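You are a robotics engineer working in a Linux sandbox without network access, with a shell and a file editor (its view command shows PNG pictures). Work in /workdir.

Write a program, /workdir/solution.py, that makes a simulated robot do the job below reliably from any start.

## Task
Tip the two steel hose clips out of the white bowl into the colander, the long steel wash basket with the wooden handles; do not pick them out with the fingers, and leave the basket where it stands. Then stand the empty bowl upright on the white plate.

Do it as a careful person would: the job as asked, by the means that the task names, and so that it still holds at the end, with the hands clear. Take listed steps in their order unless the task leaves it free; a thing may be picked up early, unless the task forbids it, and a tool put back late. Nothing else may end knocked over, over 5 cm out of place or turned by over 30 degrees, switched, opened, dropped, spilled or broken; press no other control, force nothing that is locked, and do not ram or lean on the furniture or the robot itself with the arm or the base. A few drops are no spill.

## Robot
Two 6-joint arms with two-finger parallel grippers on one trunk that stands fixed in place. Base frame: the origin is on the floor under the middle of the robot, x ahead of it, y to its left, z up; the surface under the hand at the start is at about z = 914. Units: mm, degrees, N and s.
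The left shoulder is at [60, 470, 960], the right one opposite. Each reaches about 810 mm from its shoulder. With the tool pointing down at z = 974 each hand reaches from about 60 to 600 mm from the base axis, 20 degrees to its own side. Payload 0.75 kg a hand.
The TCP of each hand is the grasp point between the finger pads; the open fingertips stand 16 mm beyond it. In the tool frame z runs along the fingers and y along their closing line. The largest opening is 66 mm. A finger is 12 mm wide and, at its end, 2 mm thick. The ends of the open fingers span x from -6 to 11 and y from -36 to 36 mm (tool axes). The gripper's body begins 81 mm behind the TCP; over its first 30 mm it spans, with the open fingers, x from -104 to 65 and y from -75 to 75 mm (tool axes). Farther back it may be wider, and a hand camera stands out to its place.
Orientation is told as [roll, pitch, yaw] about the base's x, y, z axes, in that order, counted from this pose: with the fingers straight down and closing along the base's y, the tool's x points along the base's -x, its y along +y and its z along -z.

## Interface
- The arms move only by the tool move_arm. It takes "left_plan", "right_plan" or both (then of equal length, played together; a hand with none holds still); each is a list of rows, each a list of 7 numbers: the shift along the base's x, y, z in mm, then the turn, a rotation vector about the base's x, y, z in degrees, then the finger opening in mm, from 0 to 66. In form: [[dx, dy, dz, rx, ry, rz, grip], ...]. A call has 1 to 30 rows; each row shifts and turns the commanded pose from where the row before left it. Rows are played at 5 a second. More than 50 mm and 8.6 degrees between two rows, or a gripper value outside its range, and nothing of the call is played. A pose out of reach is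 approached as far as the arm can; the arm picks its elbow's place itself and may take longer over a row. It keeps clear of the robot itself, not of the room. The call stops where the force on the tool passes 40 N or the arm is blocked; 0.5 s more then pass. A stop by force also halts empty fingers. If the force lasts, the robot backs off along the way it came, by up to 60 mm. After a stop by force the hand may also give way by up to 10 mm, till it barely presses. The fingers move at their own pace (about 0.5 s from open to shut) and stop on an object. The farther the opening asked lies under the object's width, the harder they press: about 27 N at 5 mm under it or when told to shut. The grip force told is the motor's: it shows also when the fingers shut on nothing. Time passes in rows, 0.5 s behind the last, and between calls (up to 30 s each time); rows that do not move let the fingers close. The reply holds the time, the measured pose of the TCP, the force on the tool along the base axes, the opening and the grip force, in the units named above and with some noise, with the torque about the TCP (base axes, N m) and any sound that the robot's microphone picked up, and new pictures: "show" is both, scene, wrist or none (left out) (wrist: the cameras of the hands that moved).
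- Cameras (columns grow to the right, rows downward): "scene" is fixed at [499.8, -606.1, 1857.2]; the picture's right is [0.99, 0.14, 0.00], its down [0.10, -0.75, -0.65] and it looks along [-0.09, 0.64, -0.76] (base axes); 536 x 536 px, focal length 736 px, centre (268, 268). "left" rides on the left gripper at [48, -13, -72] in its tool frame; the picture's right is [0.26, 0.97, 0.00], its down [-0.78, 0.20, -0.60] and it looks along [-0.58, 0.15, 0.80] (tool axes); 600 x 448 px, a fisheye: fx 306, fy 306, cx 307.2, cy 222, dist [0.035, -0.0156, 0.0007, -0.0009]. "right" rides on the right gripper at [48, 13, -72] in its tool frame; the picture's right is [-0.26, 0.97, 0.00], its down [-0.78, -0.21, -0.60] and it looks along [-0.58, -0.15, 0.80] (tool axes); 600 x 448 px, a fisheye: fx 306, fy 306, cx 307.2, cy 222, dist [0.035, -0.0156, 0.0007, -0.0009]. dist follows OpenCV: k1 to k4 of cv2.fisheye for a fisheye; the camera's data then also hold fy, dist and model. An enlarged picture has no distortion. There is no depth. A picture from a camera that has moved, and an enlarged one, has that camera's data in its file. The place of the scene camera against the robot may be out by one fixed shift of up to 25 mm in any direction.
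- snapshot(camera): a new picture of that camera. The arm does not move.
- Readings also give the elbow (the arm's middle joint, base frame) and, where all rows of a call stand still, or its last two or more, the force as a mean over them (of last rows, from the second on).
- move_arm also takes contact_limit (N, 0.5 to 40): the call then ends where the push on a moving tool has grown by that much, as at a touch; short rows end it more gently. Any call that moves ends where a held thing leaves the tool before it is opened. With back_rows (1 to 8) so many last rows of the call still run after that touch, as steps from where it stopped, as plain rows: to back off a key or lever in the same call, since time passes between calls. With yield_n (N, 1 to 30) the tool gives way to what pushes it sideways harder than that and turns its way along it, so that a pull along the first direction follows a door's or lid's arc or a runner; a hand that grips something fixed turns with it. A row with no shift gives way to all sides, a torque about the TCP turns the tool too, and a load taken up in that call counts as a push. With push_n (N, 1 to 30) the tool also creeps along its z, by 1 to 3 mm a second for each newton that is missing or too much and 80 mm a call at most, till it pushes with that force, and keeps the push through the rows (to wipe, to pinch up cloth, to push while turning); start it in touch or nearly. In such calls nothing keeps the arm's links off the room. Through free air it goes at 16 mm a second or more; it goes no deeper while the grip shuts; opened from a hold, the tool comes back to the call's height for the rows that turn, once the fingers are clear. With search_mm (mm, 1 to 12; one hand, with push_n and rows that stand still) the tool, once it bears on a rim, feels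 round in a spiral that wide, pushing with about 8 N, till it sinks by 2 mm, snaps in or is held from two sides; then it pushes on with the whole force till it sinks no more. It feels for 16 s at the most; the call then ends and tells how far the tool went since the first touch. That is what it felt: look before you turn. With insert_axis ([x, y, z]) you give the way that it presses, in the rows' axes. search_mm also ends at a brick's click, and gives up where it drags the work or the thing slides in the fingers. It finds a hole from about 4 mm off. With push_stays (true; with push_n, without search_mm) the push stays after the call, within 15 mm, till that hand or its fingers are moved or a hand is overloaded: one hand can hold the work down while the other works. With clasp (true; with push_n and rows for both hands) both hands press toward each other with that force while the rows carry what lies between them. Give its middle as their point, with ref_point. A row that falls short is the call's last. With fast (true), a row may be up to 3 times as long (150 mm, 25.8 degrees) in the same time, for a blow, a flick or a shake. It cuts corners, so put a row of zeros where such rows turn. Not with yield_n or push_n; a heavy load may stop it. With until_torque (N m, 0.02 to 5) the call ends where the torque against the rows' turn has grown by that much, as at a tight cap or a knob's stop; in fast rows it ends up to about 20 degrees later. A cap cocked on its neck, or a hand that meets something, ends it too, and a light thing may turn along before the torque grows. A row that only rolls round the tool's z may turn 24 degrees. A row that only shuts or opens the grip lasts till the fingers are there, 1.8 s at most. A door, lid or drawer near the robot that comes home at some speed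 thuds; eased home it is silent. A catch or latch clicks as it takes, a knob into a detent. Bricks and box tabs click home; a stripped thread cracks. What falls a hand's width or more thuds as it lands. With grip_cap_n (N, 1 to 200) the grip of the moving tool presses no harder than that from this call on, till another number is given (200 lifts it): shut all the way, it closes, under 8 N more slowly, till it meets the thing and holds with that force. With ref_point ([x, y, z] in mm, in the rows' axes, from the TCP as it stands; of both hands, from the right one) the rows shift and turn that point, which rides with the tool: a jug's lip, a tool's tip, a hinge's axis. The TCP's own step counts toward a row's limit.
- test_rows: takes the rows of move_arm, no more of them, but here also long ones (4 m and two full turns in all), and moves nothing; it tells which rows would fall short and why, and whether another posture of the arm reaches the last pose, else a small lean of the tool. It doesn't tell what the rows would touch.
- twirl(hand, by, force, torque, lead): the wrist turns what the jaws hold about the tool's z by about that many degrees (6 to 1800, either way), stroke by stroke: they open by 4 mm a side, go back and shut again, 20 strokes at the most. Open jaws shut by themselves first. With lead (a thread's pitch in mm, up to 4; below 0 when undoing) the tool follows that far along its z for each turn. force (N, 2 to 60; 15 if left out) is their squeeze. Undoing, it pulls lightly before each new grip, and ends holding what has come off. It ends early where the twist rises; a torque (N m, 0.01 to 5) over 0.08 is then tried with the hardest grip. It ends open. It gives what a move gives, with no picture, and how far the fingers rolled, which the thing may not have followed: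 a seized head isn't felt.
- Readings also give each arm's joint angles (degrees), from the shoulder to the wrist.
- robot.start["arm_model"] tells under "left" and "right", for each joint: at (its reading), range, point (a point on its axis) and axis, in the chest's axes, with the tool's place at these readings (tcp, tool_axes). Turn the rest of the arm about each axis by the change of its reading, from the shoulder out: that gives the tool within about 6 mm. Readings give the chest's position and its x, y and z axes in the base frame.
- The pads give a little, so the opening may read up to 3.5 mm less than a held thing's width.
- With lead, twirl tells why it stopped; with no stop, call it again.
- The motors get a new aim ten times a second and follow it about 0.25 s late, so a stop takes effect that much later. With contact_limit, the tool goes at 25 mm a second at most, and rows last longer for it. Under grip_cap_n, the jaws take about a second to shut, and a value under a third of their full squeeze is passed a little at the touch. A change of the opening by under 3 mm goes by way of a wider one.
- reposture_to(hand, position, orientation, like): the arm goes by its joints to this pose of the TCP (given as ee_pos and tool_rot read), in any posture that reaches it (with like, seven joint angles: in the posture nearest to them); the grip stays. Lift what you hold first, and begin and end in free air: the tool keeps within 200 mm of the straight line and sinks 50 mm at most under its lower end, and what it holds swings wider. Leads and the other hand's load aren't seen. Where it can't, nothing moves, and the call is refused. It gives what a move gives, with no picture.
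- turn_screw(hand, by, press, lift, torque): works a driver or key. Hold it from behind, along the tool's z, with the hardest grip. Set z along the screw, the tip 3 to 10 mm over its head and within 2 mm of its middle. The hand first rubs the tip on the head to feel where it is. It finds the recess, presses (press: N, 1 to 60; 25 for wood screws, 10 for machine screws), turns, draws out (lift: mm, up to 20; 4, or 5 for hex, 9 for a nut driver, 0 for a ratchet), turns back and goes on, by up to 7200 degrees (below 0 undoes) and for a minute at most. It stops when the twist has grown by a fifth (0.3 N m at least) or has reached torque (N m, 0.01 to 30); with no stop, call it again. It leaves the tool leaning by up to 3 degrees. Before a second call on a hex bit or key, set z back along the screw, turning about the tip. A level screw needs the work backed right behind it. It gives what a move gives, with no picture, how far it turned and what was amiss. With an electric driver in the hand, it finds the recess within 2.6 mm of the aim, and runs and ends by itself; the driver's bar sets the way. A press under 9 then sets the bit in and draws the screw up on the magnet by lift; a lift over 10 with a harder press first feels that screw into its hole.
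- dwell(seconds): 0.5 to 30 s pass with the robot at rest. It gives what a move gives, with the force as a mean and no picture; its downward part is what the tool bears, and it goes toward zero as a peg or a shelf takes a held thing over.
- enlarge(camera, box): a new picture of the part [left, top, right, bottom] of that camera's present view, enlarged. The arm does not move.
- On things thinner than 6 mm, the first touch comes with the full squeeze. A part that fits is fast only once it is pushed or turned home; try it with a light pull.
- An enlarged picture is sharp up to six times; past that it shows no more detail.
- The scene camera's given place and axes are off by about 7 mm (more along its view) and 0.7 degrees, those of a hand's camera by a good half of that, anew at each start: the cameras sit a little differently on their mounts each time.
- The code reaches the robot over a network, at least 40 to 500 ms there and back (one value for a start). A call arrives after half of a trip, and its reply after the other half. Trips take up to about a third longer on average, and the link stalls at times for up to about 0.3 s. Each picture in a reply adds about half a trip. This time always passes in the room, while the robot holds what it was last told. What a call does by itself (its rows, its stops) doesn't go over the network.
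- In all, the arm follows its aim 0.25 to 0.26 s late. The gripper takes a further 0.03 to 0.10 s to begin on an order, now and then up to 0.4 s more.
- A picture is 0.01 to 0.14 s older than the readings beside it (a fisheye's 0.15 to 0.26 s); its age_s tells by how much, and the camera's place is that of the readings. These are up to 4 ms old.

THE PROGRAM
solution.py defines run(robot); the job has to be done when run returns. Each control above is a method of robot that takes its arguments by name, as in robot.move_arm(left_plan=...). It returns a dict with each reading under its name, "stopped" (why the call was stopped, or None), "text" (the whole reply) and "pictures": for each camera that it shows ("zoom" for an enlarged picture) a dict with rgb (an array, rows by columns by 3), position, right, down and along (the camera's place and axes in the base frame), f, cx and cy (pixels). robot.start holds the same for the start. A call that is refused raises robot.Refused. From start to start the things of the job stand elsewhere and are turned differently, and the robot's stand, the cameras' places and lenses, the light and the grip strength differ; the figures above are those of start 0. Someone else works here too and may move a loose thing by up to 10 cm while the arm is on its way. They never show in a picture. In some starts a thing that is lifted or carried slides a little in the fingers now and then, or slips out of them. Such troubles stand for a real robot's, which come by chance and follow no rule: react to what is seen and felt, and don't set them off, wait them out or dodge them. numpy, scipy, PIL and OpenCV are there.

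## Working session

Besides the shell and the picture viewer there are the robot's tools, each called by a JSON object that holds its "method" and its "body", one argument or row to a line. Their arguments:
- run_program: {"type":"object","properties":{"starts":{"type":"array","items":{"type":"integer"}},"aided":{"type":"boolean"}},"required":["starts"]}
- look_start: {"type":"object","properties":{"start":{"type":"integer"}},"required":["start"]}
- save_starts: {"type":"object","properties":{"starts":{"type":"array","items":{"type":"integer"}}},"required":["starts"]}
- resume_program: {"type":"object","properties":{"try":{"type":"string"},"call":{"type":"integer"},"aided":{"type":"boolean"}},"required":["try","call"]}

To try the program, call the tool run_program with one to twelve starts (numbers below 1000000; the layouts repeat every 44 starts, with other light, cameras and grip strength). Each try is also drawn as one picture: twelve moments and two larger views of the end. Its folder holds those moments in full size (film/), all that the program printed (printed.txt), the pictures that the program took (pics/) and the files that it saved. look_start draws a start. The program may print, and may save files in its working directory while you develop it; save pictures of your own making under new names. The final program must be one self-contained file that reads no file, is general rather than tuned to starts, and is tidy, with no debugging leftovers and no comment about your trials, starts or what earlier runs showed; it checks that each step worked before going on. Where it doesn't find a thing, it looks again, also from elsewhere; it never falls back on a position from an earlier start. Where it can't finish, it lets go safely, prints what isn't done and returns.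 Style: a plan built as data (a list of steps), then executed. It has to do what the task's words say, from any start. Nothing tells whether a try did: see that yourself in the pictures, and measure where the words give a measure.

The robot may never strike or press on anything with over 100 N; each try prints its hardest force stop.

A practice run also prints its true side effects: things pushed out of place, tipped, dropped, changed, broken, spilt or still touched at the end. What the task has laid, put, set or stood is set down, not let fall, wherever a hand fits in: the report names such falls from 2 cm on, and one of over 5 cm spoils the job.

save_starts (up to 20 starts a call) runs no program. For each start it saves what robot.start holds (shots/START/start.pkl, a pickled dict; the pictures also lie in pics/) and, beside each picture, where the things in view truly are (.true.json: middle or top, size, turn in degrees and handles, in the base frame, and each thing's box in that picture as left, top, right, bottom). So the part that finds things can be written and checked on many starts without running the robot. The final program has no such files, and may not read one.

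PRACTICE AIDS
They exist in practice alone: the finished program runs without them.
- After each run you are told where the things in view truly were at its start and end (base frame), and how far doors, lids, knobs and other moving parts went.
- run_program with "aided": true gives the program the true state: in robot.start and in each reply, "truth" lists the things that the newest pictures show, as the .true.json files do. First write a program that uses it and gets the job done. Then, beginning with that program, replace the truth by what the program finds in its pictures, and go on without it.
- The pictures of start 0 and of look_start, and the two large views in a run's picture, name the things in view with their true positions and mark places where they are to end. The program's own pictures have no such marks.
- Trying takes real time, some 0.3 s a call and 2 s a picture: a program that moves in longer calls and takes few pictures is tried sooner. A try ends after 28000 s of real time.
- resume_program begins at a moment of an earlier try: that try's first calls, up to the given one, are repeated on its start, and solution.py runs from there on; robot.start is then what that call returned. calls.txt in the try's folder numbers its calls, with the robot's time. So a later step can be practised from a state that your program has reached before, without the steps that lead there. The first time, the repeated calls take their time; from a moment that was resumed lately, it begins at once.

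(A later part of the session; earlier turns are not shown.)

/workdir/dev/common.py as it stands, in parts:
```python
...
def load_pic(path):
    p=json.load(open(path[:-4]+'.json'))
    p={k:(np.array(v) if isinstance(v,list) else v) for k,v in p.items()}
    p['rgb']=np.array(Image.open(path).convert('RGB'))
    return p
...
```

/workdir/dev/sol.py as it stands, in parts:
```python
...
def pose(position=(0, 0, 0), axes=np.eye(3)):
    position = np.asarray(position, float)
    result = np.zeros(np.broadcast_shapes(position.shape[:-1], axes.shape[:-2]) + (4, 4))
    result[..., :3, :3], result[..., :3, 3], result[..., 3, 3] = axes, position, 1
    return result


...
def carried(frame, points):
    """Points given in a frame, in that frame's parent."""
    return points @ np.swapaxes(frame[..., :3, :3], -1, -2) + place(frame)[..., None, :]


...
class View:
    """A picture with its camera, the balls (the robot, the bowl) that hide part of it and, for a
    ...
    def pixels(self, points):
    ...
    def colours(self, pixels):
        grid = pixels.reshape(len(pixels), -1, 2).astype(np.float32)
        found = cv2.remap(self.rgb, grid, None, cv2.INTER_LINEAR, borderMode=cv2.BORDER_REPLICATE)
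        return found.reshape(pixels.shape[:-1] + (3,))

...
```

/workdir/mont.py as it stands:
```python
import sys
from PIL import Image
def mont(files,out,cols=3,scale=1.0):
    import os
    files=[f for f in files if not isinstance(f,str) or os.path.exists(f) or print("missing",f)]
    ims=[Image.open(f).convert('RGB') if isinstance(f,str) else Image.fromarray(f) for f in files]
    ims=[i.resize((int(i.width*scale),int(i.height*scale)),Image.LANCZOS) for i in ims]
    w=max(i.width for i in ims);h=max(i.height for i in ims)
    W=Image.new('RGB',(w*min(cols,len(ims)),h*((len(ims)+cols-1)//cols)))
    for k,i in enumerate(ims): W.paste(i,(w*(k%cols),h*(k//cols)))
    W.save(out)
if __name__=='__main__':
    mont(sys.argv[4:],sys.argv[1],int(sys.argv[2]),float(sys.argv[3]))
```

{"method": "run_program", "body": {
  "starts": [37,11,99,135,176,193,7001,7102,7203,7304,7405,7506]
}}

```text
start 37: the program ran to its end; ended at 115 s after 56 calls; force stops 0; side effects: none; picture: runs/023_start37/film.png
truly, at the start (base frame, mm): cereal bowl middle [520.0, 150.0, 948.0], turned -90.0 degrees; colander middle [491.0, -141.0, 963.0], turned 180.0 degrees; hose clip middle [518.0, 137.0, 930.0], turned -89.0 degrees; hose clip middle [522.0, 163.0, 930.0], turned -89.0 degrees; plate top [455.0, 411.0, 920.0], turned -86.0 degrees; side plate middle [455.0, 411.0, 924.0], turned -86.0 degrees; wood screw middle [645.0, -500.0, 968.0], slid to 0.0 (shut 0.0, open 24.0); sponge middle [635.0, 460.0, 930.0]; timber cleat middle [645.0, -500.0, 933.0], turned -90.0 degrees
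truly, at the end (base frame, mm): cereal bowl middle [437.0, 405.0, 954.0], turned -72.0 degrees; colander middle [491.0, -141.0, 963.0], turned 180.0 degrees; hose clip middle [426.0, -133.0, 923.0], turned -1.0 degrees; hose clip middle [400.0, -136.0, 923.0], turned -1.0 degrees; plate top [455.0, 411.0, 920.0], turned -86.0 degrees; side plate middle [455.0, 411.0, 924.0], turned -86.0 degrees; wood screw middle [645.0, -500.0, 968.0], slid to 0.0 (shut 0.0, open 24.0); sponge middle [635.0, 460.0, 930.0]; timber cleat middle [645.0, -500.0, 933.0], turned -90.0 degrees
truly, parts that move: wood screw slides from 0 (shut) to 24 (open) mm: 0 at the start, 0 to 0 on the way, 0 at the end; cloth drawer slides from 0 (shut) to 380 (open) mm: 0 at the start, 0 to 0 on the way, 0 at the end; tool drawer slides from 0 (shut) to 380 (open) mm: 0 at the start, 0 to 0 on the way, 0 at the end; dishwasher start button slides from 0 (shut) to 3 (open) mm: -0 at the start, -0 to -0 on the way, -0 at the end
Done.

start 11: the program ran to its end; ended at 187 s after 107 calls; force stops 0; side effects: none; picture: runs/023_start11/film.png
truly, at the start (base frame, mm): cereal bowl middle [520.0, 0.0, 948.0], turned -90.0 degrees; colander middle [490.0, -288.0, 963.0], turned 4.0 degrees; hose clip middle [518.0, -13.0, 930.0], turned -89.0 degrees; hose clip middle [522.0, 13.0, 930.0], turned -89.0 degrees; plate top [390.0, 241.0, 920.0], turned -6.0 degrees; side plate middle [390.0, 241.0, 924.0], turned -6.0 degrees; wood screw middle [645.0, -650.0, 968.0], slid to 0.0 (shut 0.0, open 24.0); sponge middle [635.0, 310.0, 930.0]; microfibre cloth middle [660.0, 563.0, 917.0], its own corners [[548.0, 675.0, 917.0], [547.0, 452.0, 917.0], [771.0, 450.0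, 918.0], [773.0, 675.0, 918.0]], 100% lying open; timber cleat middle [645.0, -650.0, 933.0], turned -90.0 degrees
truly, at the end (base frame, mm): cereal bowl middle [394.0, 244.0, 954.0], turned -107.0 degrees; colander middle [490.0, -288.0, 963.0], turned 4.0 degrees; hose clip middle [467.0, -302.0, 923.0], turned -129.0 degrees; hose clip middle [481.0, -278.0, 923.0], turned -129.0 degrees; plate top [390.0, 241.0, 920.0], turned -6.0 degrees; side plate middle [390.0, 241.0, 924.0], turned -6.0 degrees; sponge middle [635.0, 310.0, 930.0]; wood screw middle [645.0, -650.0, 968.0], slid to 0.0 (shut 0.0, open 24.0); microfibre cloth middle [660.0, 563.0, 917.0], its own corners [[548.0, 675.0, 917.0], [547.0, 452.0, 917.0], [771.0, 450.0, 918.0], [773.0, 675.0, 918.0]], 100% lying open
truly, parts that move: wood screw slides from 0 (shut) to 24 (open) mm: 0 at the start, 0 to 0 on the way, 0 at the end; cloth drawer slides from 0 (shut) to 380 (open) mm: 0 at the start, 0 to 0 on the way, 0 at the end; tool drawer slides from 0 (shut) to 380 (open) mm: 0 at the start, 0 to 0 on the way, 0 at the end
Setback: the bowl has moved.
Done.

start 99: the program ran to its end; ended at 187 s after 95 calls; force stops 0; side effects: none; picture: runs/023_start99/film.png
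truly, at the start (base frame, mm): cereal bowl middle [520.0, 0.0, 948.0], turned -90.0 degrees; colander middle [490.0, -288.0, 963.0], turned 4.0 degrees; hose clip middle [518.0, -13.0, 930.0], turned -89.0 degrees; hose clip middle [522.0, 13.0, 930.0], turned -89.0 degrees; plate top [390.0, 241.0, 920.0], turned -6.0 degrees; side plate middle [390.0, 241.0, 924.0], turned -6.0 degrees; wood screw middle [645.0, -650.0, 968.0], slid to 0.0 (shut 0.0, open 24.0); sponge middle [635.0, 310.0, 930.0]; microfibre cloth middle [660.0, 563.0, 917.0], its own corners [[548.0, 675.0, 917.0], [547.0, 452.0, 917.0], [771.0, 450.0, 918.0], [773.0, 675.0, 918.0]], 100% lying open; timber cleat middle [645.0, -650.0, 933.0], turned -90.0 degrees
truly, at the end (base frame, mm): cereal bowl middle [395.0, 238.0, 954.0], turned -101.0 degrees; colander middle [490.0, -288.0, 963.0], turned 4.0 degrees; hose clip middle [462.0, -316.0, 923.0], turned -80.0 degrees; hose clip middle [453.0, -291.0, 923.0], turned -80.0 degrees; plate top [390.0, 241.0, 920.0], turned -6.0 degrees; side plate middle [390.0, 241.0, 924.0], turned -6.0 degrees; sponge middle [635.0, 310.0, 930.0]; wood screw middle [645.0, -650.0, 968.0], slid to 0.0 (shut 0.0, open 24.0); microfibre cloth middle [660.0, 563.0, 917.0], its own corners [[548.0, 675.0, 917.0], [547.0, 452.0, 917.0], [771.0, 450.0, 918.0], [773.0, 675.0, 918.0]], 100% lying open
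truly, parts that move: wood screw slides from 0 (shut) to 24 (open) mm: 0 at the start, 0 to 0 on the way, 0 at the end; cloth drawer slides from 0 (shut) to 380 (open) mm: 0 at the start, 0 to 0 on the way, 0 at the end; tool drawer slides from 0 (shut) to 380 (open) mm: 0 at the start, 0 to 0 on the way, 0 at the end; dishwasher start button slides from 0 (shut) to 3 (open) mm: -0 at the start, -0 to -0 on the way, -0 at the end
Setback: the left hand does not see the bowl standing under it.
Done.

start 135: the program ran to its end; ended at 222 s after 114 calls; force stops 0; side effects: none; picture: runs/023_start135/film.png
truly, at the start (base frame, mm): cereal bowl middle [470.0, 150.0, 948.0], turned -90.0 degrees; colander middle [471.0, -76.0, 963.0], turned 179.0 degrees; hose clip middle [468.0, 137.0, 930.0], turned -89.0 degrees; hose clip middle [472.0, 163.0, 930.0], turned -89.0 degrees; plate top [393.0, 392.0, 920.0], turned 164.0 degrees; side plate middle [393.0, 392.0, 924.0], turned 164.0 degrees; wood screw middle [595.0, -500.0, 968.0], slid to 0.0 (shut 0.0, open 24.0); sponge middle [585.0, 460.0, 930.0]; timber cleat middle [595.0, -500.0, 933.0], turned -90.0 degrees; cross screwdriver middle [545.0, -750.0, 929.0], turned -86.0 degrees; spoon middle [605.0, -315.0, 923.0], turned -2.0 degrees
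truly, at the end (base frame, mm): cereal bowl middle [386.0, 388.0, 954.0], turned -170.0 degrees; colander middle [470.0, -66.0, 963.0], turned 179.0 degrees; hose clip middle [434.0, -71.0, 923.0], turned 4.0 degrees; hose clip middle [407.0, -76.0, 923.0], turned 4.0 degrees; plate top [393.0, 392.0, 920.0], turned 164.0 degrees; side plate middle [393.0, 392.0, 924.0], turned 164.0 degrees; wood screw middle [595.0, -500.0, 968.0], slid to 0.0 (shut 0.0, open 24.0); sponge middle [585.0, 460.0, 930.0]; timber cleat middle [595.0, -500.0, 933.0], turned -90.0 degrees; cross screwdriver middle [545.0, -750.0, 929.0], turned -86.0 degrees; spoon middle [605.0, -315.0, 923.0], turned -2.0 degrees
truly, parts that move: wood screw slides from 0 (shut) to 24 (open) mm: 0 at the start, 0 to 0 on the way, 0 at the end; cloth drawer slides from 0 (shut) to 380 (open) mm: 0 at the start, 0 to 0 on the way, 0 at the end; tool drawer slides from 0 (shut) to 380 (open) mm: 0 at the start, 0 to 0 on the way, 0 at the end; middle parts drawer slides from 0 (shut) to 380 (open) mm: 0 at the start, 0 to 0 on the way, 0 at the end; dishwasher start button slides from 0 (shut) to 3 (open) mm: -0 at the start, -0 to -0 on the way, -0 at the end
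Setback: the bowl slipped out of the fingers.
Done.

start 176: the program ran to its end; ended at 104 s after 52 calls; force stops 0; side effects: none; picture: runs/023_start176/film.png
truly, at the start (base frame, mm): cereal bowl middle [520.0, 100.0, 948.0], turned -90.0 degrees; colander middle [478.0, -89.0, 963.0], turned 178.0 degrees; hose clip middle [518.0, 87.0, 930.0], turned -89.0 degrees; hose clip middle [522.0, 113.0, 930.0], turned -89.0 degrees; plate top [414.0, 357.0, 920.0], turned 166.0 degrees; side plate middle [414.0, 357.0, 924.0], turned 166.0 degrees; wood screw middle [645.0, -550.0, 968.0], slid to 0.0 (shut 0.0, open 24.0); sponge middle [635.0, 410.0, 930.0]; timber cleat middle [645.0, -550.0, 933.0], turned -90.0 degrees
truly, at the end (base frame, mm): cereal bowl middle [412.0, 360.0, 954.0], turned -110.0 degrees; colander middle [478.0, -89.0, 963.0], turned 178.0 degrees; hose clip middle [427.0, -97.0, 923.0], turned 2.0 degrees; hose clip middle [400.0, -102.0, 923.0], turned 2.0 degrees; plate top [414.0, 357.0, 920.0], turned 166.0 degrees; side plate middle [414.0, 357.0, 924.0], turned 166.0 degrees; wood screw middle [645.0, -550.0, 968.0], slid to 0.0 (shut 0.0, open 24.0); sponge middle [635.0, 410.0, 930.0]; timber cleat middle [645.0, -550.0, 933.0], turned -90.0 degrees
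truly, parts that move: wood screw slides from 0 (shut) to 24 (open) mm: 0 at the start, 0 to 0 on the way, 0 at the end; cloth drawer slides from 0 (shut) to 380 (open) mm: 0 at the start, 0 to 0 on the way, 0 at the end; tool drawer slides from 0 (shut) to 380 (open) mm: 0 at the start, 0 to 0 on the way, 0 at the end
Done.

start 193: the program ran to its end; ended at 142 s after 81 calls; force stops 0; side effects: none; picture: runs/023_start193/film.png
truly, at the start (base frame, mm): cereal bowl middle [520.0, 0.0, 948.0], turned -90.0 degrees; colander middle [520.0, -180.0, 963.0], turned 0.0 degrees; hose clip middle [518.0, -13.0, 930.0], turned -89.0 degrees; hose clip middle [522.0, 13.0, 930.0], turned -89.0 degrees; plate top [408.0, 225.0, 920.0], turned -156.0 degrees; side plate middle [408.0, 225.0, 924.0], turned -156.0 degrees; wood screw middle [645.0, -650.0, 968.0], slid to 0.0 (shut 0.0, open 24.0); sponge middle [635.0, 310.0, 930.0]; microfibre cloth middle [660.0, 563.0, 917.0], its own corners [[548.0, 675.0, 917.0], [547.0, 452.0, 917.0], [771.0, 450.0, 918.0], [773.0, 675.0, 918.0]], 100% lying open; timber cleat middle [645.0, -650.0, 933.0], turned -90.0 degrees
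truly, at the end (base frame, mm): cereal bowl middle [412.0, 228.0, 954.0], turned -88.0 degrees; colander middle [520.0, -180.0, 963.0], turned 0.0 degrees; hose clip middle [462.0, -182.0, 923.0], turned -114.0 degrees; hose clip middle [469.0, -156.0, 923.0], turned -114.0 degrees; plate top [408.0, 225.0, 920.0], turned -156.0 degrees; side plate middle [408.0, 225.0, 924.0], turned -156.0 degrees; sponge middle [635.0, 310.0, 930.0]; wood screw middle [645.0, -650.0, 968.0], slid to 0.0 (shut 0.0, open 24.0); microfibre cloth middle [660.0, 563.0, 917.0], its own corners [[548.0, 675.0, 917.0], [547.0, 452.0, 917.0], [771.0, 450.0, 918.0], [773.0, 675.0, 918.0]], 100% lying open
truly, parts that move: wood screw slides from 0 (shut) to 24 (open) mm: 0 at the start, 0 to 0 on the way, 0 at the end; cloth drawer slides from 0 (shut) to 380 (open) mm: 0 at the start, 0 to 0 on the way, 0 at the end; tool drawer slides from 0 (shut) to 380 (open) mm: 0 at the start, 0 to 0 on the way, 0 at the end
Done.

start 7001: the program ran to its end; ended at 98 s after 53 calls; force stops 0; side effects: none; picture: runs/023_start7001/film.png
truly, at the start (base frame, mm): cereal bowl middle [520.0, 200.0, 948.0], turned -90.0 degrees; colander middle [528.0, -57.0, 963.0], turned 179.0 degrees; hose clip middle [518.0, 187.0, 930.0], turned -89.0 degrees; hose clip middle [522.0, 213.0, 930.0], turned -89.0 degrees; plate top [415.0, 417.0, 920.0], turned 174.0 degrees; side plate middle [415.0, 417.0, 924.0], turned 174.0 degrees; wood screw middle [645.0, -450.0, 968.0], slid to 0.0 (shut 0.0, open 24.0); sponge middle [635.0, 510.0, 930.0]; timber cleat middle [645.0, -450.0, 933.0], turned -90.0 degrees; cross screwdriver middle [595.0, -700.0, 929.0], turned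 -86.0 degrees
truly, at the end (base frame, mm): cereal bowl middle [412.0, 425.0, 954.0], turned -97.0 degrees; colander middle [528.0, -57.0, 963.0], turned 179.0 degrees; hose clip middle [448.0, -41.0, 923.0], turned -48.0 degrees; hose clip middle [427.0, -24.0, 923.0], turned -48.0 degrees; plate top [415.0, 417.0, 920.0], turned 174.0 degrees; side plate middle [415.0, 417.0, 924.0], turned 174.0 degrees; wood screw middle [645.0, -450.0, 968.0], slid to 0.0 (shut 0.0, open 24.0); sponge middle [635.0, 510.0, 930.0]; timber cleat middle [645.0, -450.0, 933.0], turned -90.0 degrees; cross screwdriver middle [595.0, -700.0, 929.0], turned -86.0 degrees
truly, parts that move: wood screw slides from 0 (shut) to 24 (open) mm: 0 at the start, 0 to 0 on the way, 0 at the end; cloth drawer slides from 0 (shut) to 380 (open) mm: 0 at the start, 0 to 0 on the way, 0 at the end; tool drawer slides from 0 (shut) to 380 (open) mm: 0 at the start, 0 to 0 on the way, 0 at the end; dishwasher start button slides from 0 (shut) to 3 (open) mm: -0 at the start, -0 to -0 on the way, -0 at the end
Done.

start 7102: the program ran to its end; ended at 112 s after 66 calls; force stops 0; side effects: none; picture: runs/023_start7102/film.png
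truly, at the start (base frame, mm): cereal bowl middle [470.0, 100.0, 948.0], turned -90.0 degrees; colander middle [470.0, -80.0, 963.0], turned 0.0 degrees; hose clip middle [468.0, 87.0, 930.0], turned -89.0 degrees; hose clip middle [472.0, 113.0, 930.0], turned -89.0 degrees; plate top [411.0, 339.0, 920.0], turned 85.0 degrees; side plate middle [411.0, 339.0, 924.0], turned 85.0 degrees; wood screw middle [595.0, -550.0, 968.0], slid to 0.0 (shut 0.0, open 24.0); sponge middle [585.0, 410.0, 930.0]; timber cleat middle [595.0, -550.0, 933.0], turned -90.0 degrees; spoon middle [605.0, -365.0, 923.0], turned -2.0 degrees; microfibre cloth middle [610.0, 663.0, 917.0], its own corners [[498.0, 775.0, 917.0], [497.0, 552.0, 917.0], [721.0, 550.0, 918.0], [723.0, 775.0, 918.0]], 100% lying open
truly, at the end (base frame, mm): cereal bowl middle [402.0, 345.0, 954.0], turned -105.0 degrees; colander middle [470.0, -80.0, 963.0], turned 0.0 degrees; hose clip middle [421.0, -93.0, 923.0], turned -4.0 degrees; hose clip middle [395.0, -96.0, 923.0], turned -4.0 degrees; plate top [411.0, 339.0, 920.0], turned 85.0 degrees; side plate middle [411.0, 339.0, 924.0], turned 85.0 degrees; wood screw middle [595.0, -550.0, 968.0], slid to 0.0 (shut 0.0, open 24.0); sponge middle [585.0, 410.0, 930.0]; timber cleat middle [595.0, -550.0, 933.0], turned -90.0 degrees; spoon middle [605.0, -365.0, 923.0], turned -2.0 degrees; microfibre cloth middle [610.0, 663.0, 917.0], its own corners [[498.0, 775.0, 917.0], [497.0, 552.0, 917.0], [721.0, 550.0, 918.0], [723.0, 775.0, 918.0]], 100% lying open
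truly, parts that move: wood screw slides from 0 (shut) to 24 (open) mm: 0 at the start, 0 to 0 on the way, 0 at the end; cloth drawer slides from 0 (shut) to 380 (open) mm: 0 at the start, 0 to 0 on the way, 0 at the end; tool drawer slides from 0 (shut) to 380 (open) mm: 0 at the start, 0 to 0 on the way, 0 at the end; dishwasher start button slides from 0 (shut) to 3 (open) mm: -0 at the start, -0 to -0 on the way, -0 at the end
Done.

start 7203: the program ran to its end; ended at 105 s after 52 calls; force stops 0; side effects: none; picture: runs/023_start7203/film.png
truly, at the start (base frame, mm): cereal bowl middle [470.0, 150.0, 948.0], turned -90.0 degrees; colander middle [470.0, -30.0, 963.0], turned 0.0 degrees; hose clip middle [468.0, 137.0, 930.0], turned -89.0 degrees; hose clip middle [472.0, 163.0, 930.0], turned -89.0 degrees; plate top [361.0, 443.0, 920.0], turned -64.0 degrees; side plate middle [361.0, 443.0, 924.0], turned -64.0 degrees; wood screw middle [595.0, -500.0, 968.0], slid to 0.0 (shut 0.0, open 24.0); sponge middle [585.0, 460.0, 930.0]; timber cleat middle [595.0, -500.0, 933.0], turned -90.0 degrees; cross screwdriver middle [545.0, -750.0, 929.0], turned -86.0 degrees; spoon middle [605.0, -315.0, 923.0], turned -2.0 degrees
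truly, at the end (base frame, mm): cereal bowl middle [360.0, 445.0, 954.0], turned -109.0 degrees; colander middle [470.0, -30.0, 963.0], turned 0.0 degrees; hose clip middle [425.0, -51.0, 923.0], turned -9.0 degrees; hose clip middle [398.0, -51.0, 923.0], turned -9.0 degrees; plate top [361.0, 443.0, 920.0], turned -64.0 degrees; side plate middle [361.0, 443.0, 924.0], turned -64.0 degrees; wood screw middle [595.0, -500.0, 968.0], slid to 0.0 (shut 0.0, open 24.0); sponge middle [585.0, 460.0, 930.0]; timber cleat middle [595.0, -500.0, 933.0], turned -90.0 degrees; cross screwdriver middle [545.0, -750.0, 929.0], turned -86.0 degrees; spoon middle [605.0, -315.0, 923.0], turned -2.0 degrees
truly, parts that move: wood screw slides from 0 (shut) to 24 (open) mm: 0 at the start, 0 to 0 on the way, 0 at the end; cloth drawer slides from 0 (shut) to 380 (open) mm: 0 at the start, 0 to 0 on the way, 0 at the end; tool drawer slides from 0 (shut) to 380 (open) mm: 0 at the start, 0 to 0 on the way, 0 at the end; dishwasher start button slides from 0 (shut) to 3 (open) mm: -0 at the start, -0 to -0 on the way, -0 at the end
Done.

start 7304: the program ran to its end; ended at 105 s after 52 calls; force stops 0; side effects: none; picture: runs/023_start7304/film.png
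truly, at the start (base frame, mm): cereal bowl middle [520.0, 100.0, 948.0], turned -90.0 degrees; colander middle [478.0, -89.0, 963.0], turned 178.0 degrees; hose clip middle [518.0, 87.0, 930.0], turned -89.0 degrees; hose clip middle [522.0, 113.0, 930.0], turned -89.0 degrees; plate top [414.0, 357.0, 920.0], turned 166.0 degrees; side plate middle [414.0, 357.0, 924.0], turned 166.0 degrees; wood screw middle [645.0, -550.0, 968.0], slid to 0.0 (shut 0.0, open 24.0); sponge middle [635.0, 410.0, 930.0]; timber cleat middle [645.0, -550.0, 933.0], turned -90.0 degrees
truly, at the end (base frame, mm): cereal bowl middle [411.0, 358.0, 954.0], turned -102.0 degrees; colander middle [478.0, -89.0, 963.0], turned 178.0 degrees; hose clip middle [416.0, -100.0, 923.0], turned 9.0 degrees; hose clip middle [391.0, -108.0, 923.0], turned 9.0 degrees; plate top [414.0, 357.0, 920.0], turned 166.0 degrees; side plate middle [414.0, 357.0, 924.0], turned 166.0 degrees; wood screw middle [645.0, -550.0, 968.0], slid to 0.0 (shut 0.0, open 24.0); sponge middle [635.0, 410.0, 930.0]; timber cleat middle [645.0, -550.0, 933.0], turned -90.0 degrees
truly, parts that move: wood screw slides from 0 (shut) to 24 (open) mm: 0 at the start, 0 to 0 on the way, 0 at the end; cloth drawer slides from 0 (shut) to 380 (open) mm: 0 at the start, 0 to 0 on the way, 0 at the end; tool drawer slides from 0 (shut) to 380 (open) mm: 0 at the start, 0 to 0 on the way, 0 at the end; dishwasher start button slides from 0 (shut) to 3 (open) mm: -0 at the start, -0 to -0 on the way, -0 at the end
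Done.

start 7405: the program ran to its end; ended at 107 s after 52 calls; force stops 0; side effects: none; picture: runs/023_start7405/film.png
truly, at the start (base frame, mm): cereal bowl middle [470.0, 150.0, 948.0], turned -90.0 degrees; colander middle [421.0, -106.0, 963.0], turned 177.0 degrees; hose clip middle [468.0, 137.0, 930.0], turned -89.0 degrees; hose clip middle [472.0, 163.0, 930.0], turned -89.0 degrees; plate top [394.0, 395.0, 920.0], turned 57.0 degrees; side plate middle [394.0, 395.0, 924.0], turned 57.0 degrees; wood screw middle [595.0, -500.0, 968.0], slid to 0.0 (shut 0.0, open 24.0); sponge middle [585.0, 460.0, 930.0]; timber cleat middle [595.0, -500.0, 933.0], turned -90.0 degrees; cross screwdriver middle [545.0, -750.0, 929.0], turned -86.0 degrees; spoon middle [605.0, -315.0, 923.0], turned -2.0 degrees
truly, at the end (base frame, mm): cereal bowl middle [387.0, 391.0, 954.0], turned -112.0 degrees; colander middle [421.0, -106.0, 963.0], turned 177.0 degrees; hose clip middle [364.0, -94.0, 923.0], turned -17.0 degrees; hose clip middle [338.0, -90.0, 923.0], turned -17.0 degrees; plate top [394.0, 395.0, 920.0], turned 57.0 degrees; side plate middle [394.0, 395.0, 924.0], turned 57.0 degrees; wood screw middle [595.0, -500.0, 968.0], slid to 0.0 (shut 0.0, open 24.0); sponge middle [585.0, 460.0, 930.0]; timber cleat middle [595.0, -500.0, 933.0], turned -90.0 degrees; cross screwdriver middle [545.0, -750.0, 929.0], turned -86.0 degrees; spoon middle [605.0, -315.0, 923.0], turned -2.0 degrees
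truly, parts that move: wood screw slides from 0 (shut) to 24 (open) mm: 0 at the start, 0 to 0 on the way, 0 at the end; cloth drawer slides from 0 (shut) to 380 (open) mm: 0 at the start, 0 to 0 on the way, 0 at the end; tool drawer slides from 0 (shut) to 380 (open) mm: 0 at the start, 0 to 0 on the way, 0 at the end
Done.

start 7506: the program ran to its end; ended at 102 s after 53 calls; force stops 0; side effects: none; picture: runs/023_start7506/film.png
truly, at the start (base frame, mm): cereal bowl middle [470.0, 150.0, 948.0], turned -90.0 degrees; colander middle [463.0, -99.0, 963.0], turned -178.0 degrees; hose clip middle [468.0, 137.0, 930.0], turned -89.0 degrees; hose clip middle [472.0, 163.0, 930.0], turned -89.0 degrees; plate top [364.0, 448.0, 920.0], turned -49.0 degrees; side plate middle [364.0, 448.0, 924.0], turned -49.0 degrees; wood screw middle [595.0, -500.0, 968.0], slid to 0.0 (shut 0.0, open 24.0); sponge middle [585.0, 460.0, 930.0]; timber cleat middle [595.0, -500.0, 933.0], turned -90.0 degrees; cross screwdriver middle [545.0, -750.0, 929.0], turned -86.0 degrees; spoon middle [605.0, -315.0, 923.0], turned -2.0 degrees
truly, at the end (base frame, mm): cereal bowl middle [361.0, 450.0, 954.0], turned -103.0 degrees; colander middle [463.0, -99.0, 963.0], turned -178.0 degrees; hose clip middle [404.0, -105.0, 923.0], turned -12.0 degrees; hose clip middle [378.0, -103.0, 923.0], turned -12.0 degrees; plate top [364.0, 448.0, 920.0], turned -49.0 degrees; side plate middle [364.0, 448.0, 924.0], turned -49.0 degrees; wood screw middle [595.0, -500.0, 968.0], slid to 0.0 (shut 0.0, open 24.0); sponge middle [585.0, 460.0, 930.0]; timber cleat middle [595.0, -500.0, 933.0], turned -90.0 degrees; cross screwdriver middle [545.0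, -750.0, 929.0], turned -86.0 degrees; spoon middle [605.0, -315.0, 923.0], turned -2.0 degrees
truly, parts that move: wood screw slides from 0 (shut) to 24 (open) mm: 0 at the start, 0 to 0 on the way, 0 at the end; cloth drawer slides from 0 (shut) to 380 (open) mm: 0 at the start, 0 to 0 on the way, 0 at the end; tool drawer slides from 0 (shut) to 380 (open) mm: 0 at the start, 0 to 0 on the way, 0 at the end; dishwasher start button slides from 0 (shut) to 3 (open) mm: -0 at the start, -0 to -0 on the way, -0 at the end
Done.
```

View /workdir/runs/023_start135/film.png

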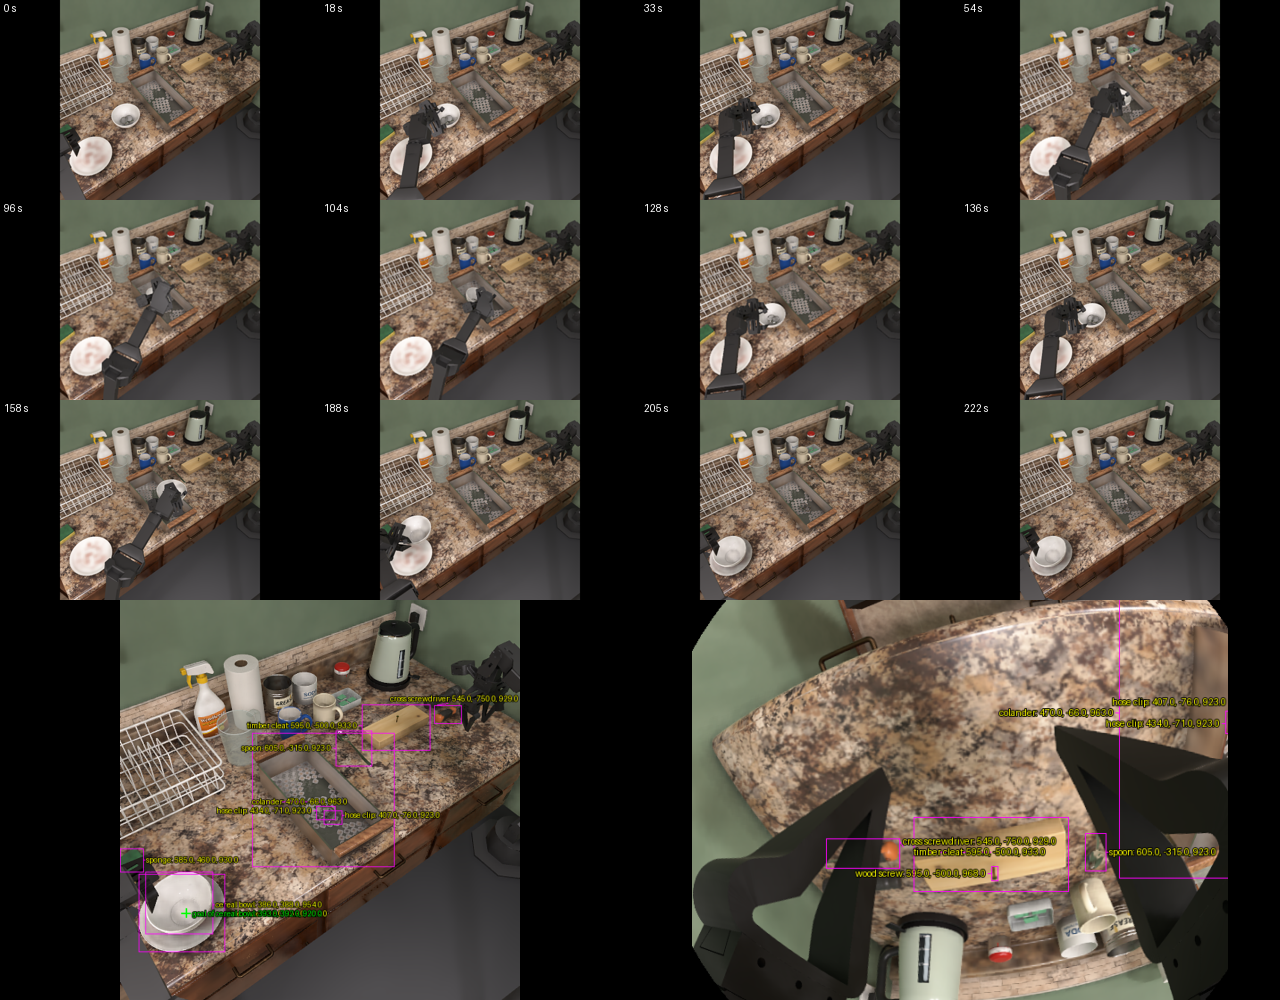

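View /workdir/runs/023_start99/film.png

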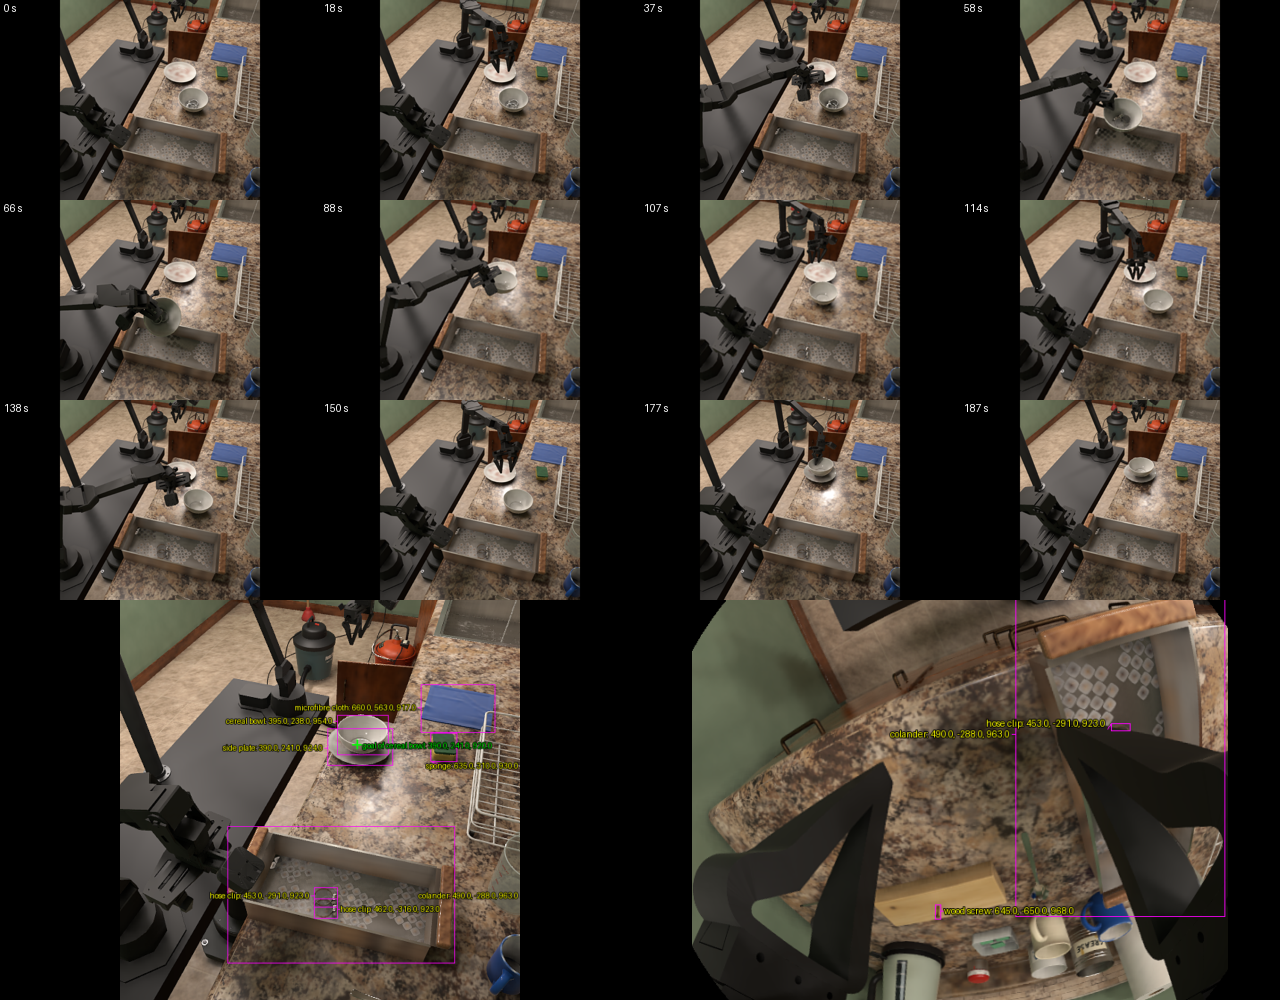

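```bash
cd /workdir && for s in 135 7102 11; do echo == $s; awk '{printf "%s:%s%s ", $1, $2, substr($4,1,1)}' runs/023_start$s/calls.txt; echo; done; ls runs/023_start135/pics | grep -v json | tr '\n' ' '
```

```text
== 135
1:0.1s 2:0.6e 3:1.1e 4:17.3m 5:17.4s 6:17.8s 7:18.0e 8:21.6m 9:21.7s 10:21.9e 11:32.6m 12:32.7s 13:33.0s 14:33.2e 15:33.5s 16:37.1m 17:37.2s 18:39.3m 19:39.4s 20:41.5m 21:41.6s 22:43.3m 23:43.5s 24:46.5m 25:46.6s 26:53.9m 27:58.5m 28:58.6s 29:59.0e 30:59.2e 31:59.4e 32:59.7e 33:59.9e 34:60.1e 35:71.9e 36:72.5e 37:95.8m 38:95.9s 39:96.2s 40:96.4e 41:96.7e 42:96.9e 43:97.1e 44:97.3e 45:97.5s 46:101.4m 47:101.5s 48:104.1m 49:104.2s 50:106.4m 51:106.5s 52:108.0m 53:108.1s 54:110.8m 55:110.9s 56:116.1m 57:116.2s 58:119.9m 59:123.1m 60:124.5m 61:126.1m 62:127.9m 63:128.0s 64:131.7m 65:135.0m 66:135.1s 67:135.4s 68:135.6e 69:135.8s 70:139.7m 71:139.8s 72:142.0m 73:142.2s 74:144.3m 75:144.4s 76:146.1m 77:146.2s 78:149.3m 79:149.4s 80:156.9m 81:157.0s 82:157.8s 83:162.7m 84:162.8s 85:163.9s 86:172.7m 87:172.8s 88:179.8m 89:179.9s 90:186.7m 91:186.8s 92:188.0s 93:188.2e 94:190.3m 95:190.5s 96:193.4m 97:195.8m 98:195.9s 99:196.1e 100:197.7m 101:199.3m 102:201.1m 103:201.2s 104:203.7m 105:203.9s 106:204.3e 107:204.9e 108:205.1s 109:205.3e 110:217.9m 111:218.1s 112:218.4s 113:218.6e 114:221.5m 
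== 7102
1:0.1s 2:0.6e 3:1.3e 4:18.5m 5:18.7s 6:19.1s 7:19.4e 8:19.6e 9:19.9e 10:20.1e 11:20.4e 12:20.7e 13:24.4m 14:24.6s 15:24.8e 16:35.9m 17:36.1s 18:36.4s 19:36.7e 20:37.0s 21:40.9m 22:41.0s 23:43.3m 24:43.5s 25:45.9m 26:46.0s 27:47.6m 28:47.7s 29:50.7m 30:50.8s 31:58.7m 32:58.9s 33:59.9s 34:65.5m 35:65.6s 36:66.8s 37:74.8m 38:75.0s 39:81.9m 40:82.0s 41:89.0m 42:89.1s 43:90.3s 44:90.7e 45:93.1m 46:93.2s 47:96.6m 48:98.7m 49:99.8m 50:100.0s 51:100.3e 52:100.6e 53:100.8e 54:101.1e 55:101.4e 56:101.6e 57:103.2m 58:104.9m 59:106.7m 60:106.9s 61:109.6m 62:109.7s 63:110.2e 64:110.8e 65:111.1s 66:111.4e 
== 11
1:0.1s 2:0.7e 3:1.4e 4:17.7m 5:17.9s 6:18.4s 7:18.6e 8:18.9e 9:19.2e 10:19.5e 11:19.8e 12:20.1e 13:20.4e 14:24.8m 15:24.9s 16:25.2e 17:38.3m 18:38.4s 19:38.9s 20:39.1e 21:39.5s 22:43.2m 23:43.4s 24:45.4m 25:45.6s 26:47.8m 27:48.0s 28:50.0m 29:50.1s 30:53.2m 31:53.4s 32:61.3m 33:61.5s 34:62.6s 35:67.8m 36:68.0s 37:69.1s 38:77.3m 39:77.5s 40:84.1m 41:84.3s 42:89.6m 43:89.8s 44:92.9m 45:94.0m 46:95.4m 47:96.6m 48:97.9m 49:99.3m 50:102.6m 51:104.1m 52:105.8m 53:107.7m 54:107.8s 55:112.5m 56:116.5m 57:116.6s 58:117.0s 59:117.3e 60:117.5s 61:121.4m 62:121.5s 63:123.2m 64:125.0m 65:129.1m 66:129.3s 67:129.8e 68:130.3e 69:145.6m 70:145.7s 71:146.1s 72:146.4e 73:149.6m 74:149.8s 75:150.1s 76:150.4e 77:150.6s 78:153.9m 79:154.1s 80:156.2m 81:156.4s 82:158.6m 83:158.7s 84:160.4m 85:160.6s 86:163.5m 87:163.6s 88:167.2m 89:167.3s 90:168.3s 91:168.6e 92:171.0m 93:171.2s 94:174.1m 95:176.5m 96:176.7s 97:177.0e 98:178.6m 99:180.3m 100:182.2m 101:182.3s 102:184.8m 103:184.9s 104:185.3e 105:186.0e 106:186.3s 107:186.6e 
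000_left.png 000_right.png 000_scene.png 001_scene.png 002_zoom.png 003_zoom.png 006_left.png 007_scene.png 008_zoom.png 010_scene.png 011_zoom.png 014_left.png 015_scene.png 016_zoom.png 017_scene.png 019_left.png 022_left.png 024_left.png 026_left.png 029_left.png 033_scene.png 034_zoom.png 035_zoom.png 036_zoom.png 037_zoom.png 038_zoom.png 039_zoom.png 040_zoom.png 042_zoom.png 045_left.png 046_scene.png 047_zoom.png 048_zoom.png 049_zoom.png 050_zoom.png 051_zoom.png 052_scene.png 054_left.png 057_left.png 059_left.png 061_left.png 064_left.png 066_left.png 074_left.png 078_left.png 079_scene.png 080_zoom.png 081_scene.png 083_left.png 085_left.png 088_left.png 090_left.png 092_left.png 095_left.png 096_scene.png 098_left.png 099_scene.png 102_left.png 104_left.png 107_left.png 108_scene.png 109_zoom.png 111_left.png 114_scene.png 115_zoom.png 119_left.png 121_scene.png 122_zoom.png 123_zoom.png 124_scene.png 125_zoom.png 128_left.png 129_scene.png 130_zoom.png 
```

```bash
cd /workdir/dev && cat > t35.py <<'E'
from common import *
import sol as S
P='/workdir/runs/023_start135/pics/'
ref=load_pic(P+'001_scene.png');v=S.View(ref,np.empty((0,4)))
B=S.pose([471,-76,S.COUNTER+S.BASKET_HEIGHT])
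for end in (207,-207):
    c=v.pixels(S.carried(B,np.array([[end,0,11.]])))[0]
    quad=v.pixels(S.carried(B,np.array([[end+a,b,11.] for a,b in ((-13,-95),(13,-95),(13,95),(-13,95))])))
    m=np.zeros(ref['rgb'].shape[:2],np.uint8);cv2.fillPoly(m,[quad.astype(np.int32)],1);ys,xs=np.nonzero(m)
    d=v.pixels(S.carried(B,np.array([[end,1,11.]])))[0]-c
    for n in ('017','033','052','081','121'):
        w=S.View(load_pic(P+n+'_scene.png'),np.empty((0,4)));px=np.stack([xs,ys],-1).astype(float)
        sh=np.arange(-20,21,.5);e=[abs(w.colours(px+s*d)-v.colours(px)).mean() for s in sh]
        print(end,n,'shift y',sh[np.argmin(e)],'residual',round(min(e),1))
E
python t35.py
```

```text
207 017 shift y 0.0 residual 1.4
207 033 shift y -0.5 residual 1.7
207 052 shift y 0.0 residual 6.2
207 081 shift y 9.5 residual 5.2
207 121 shift y 9.5 residual 4.8
-207 017 shift y 0.0 residual 2.0
-207 033 shift y -0.5 residual 2.0
-207 052 shift y 0.0 residual 3.1
-207 081 shift y 9.5 residual 8.0
-207 121 shift y 9.5 residual 7.5
```

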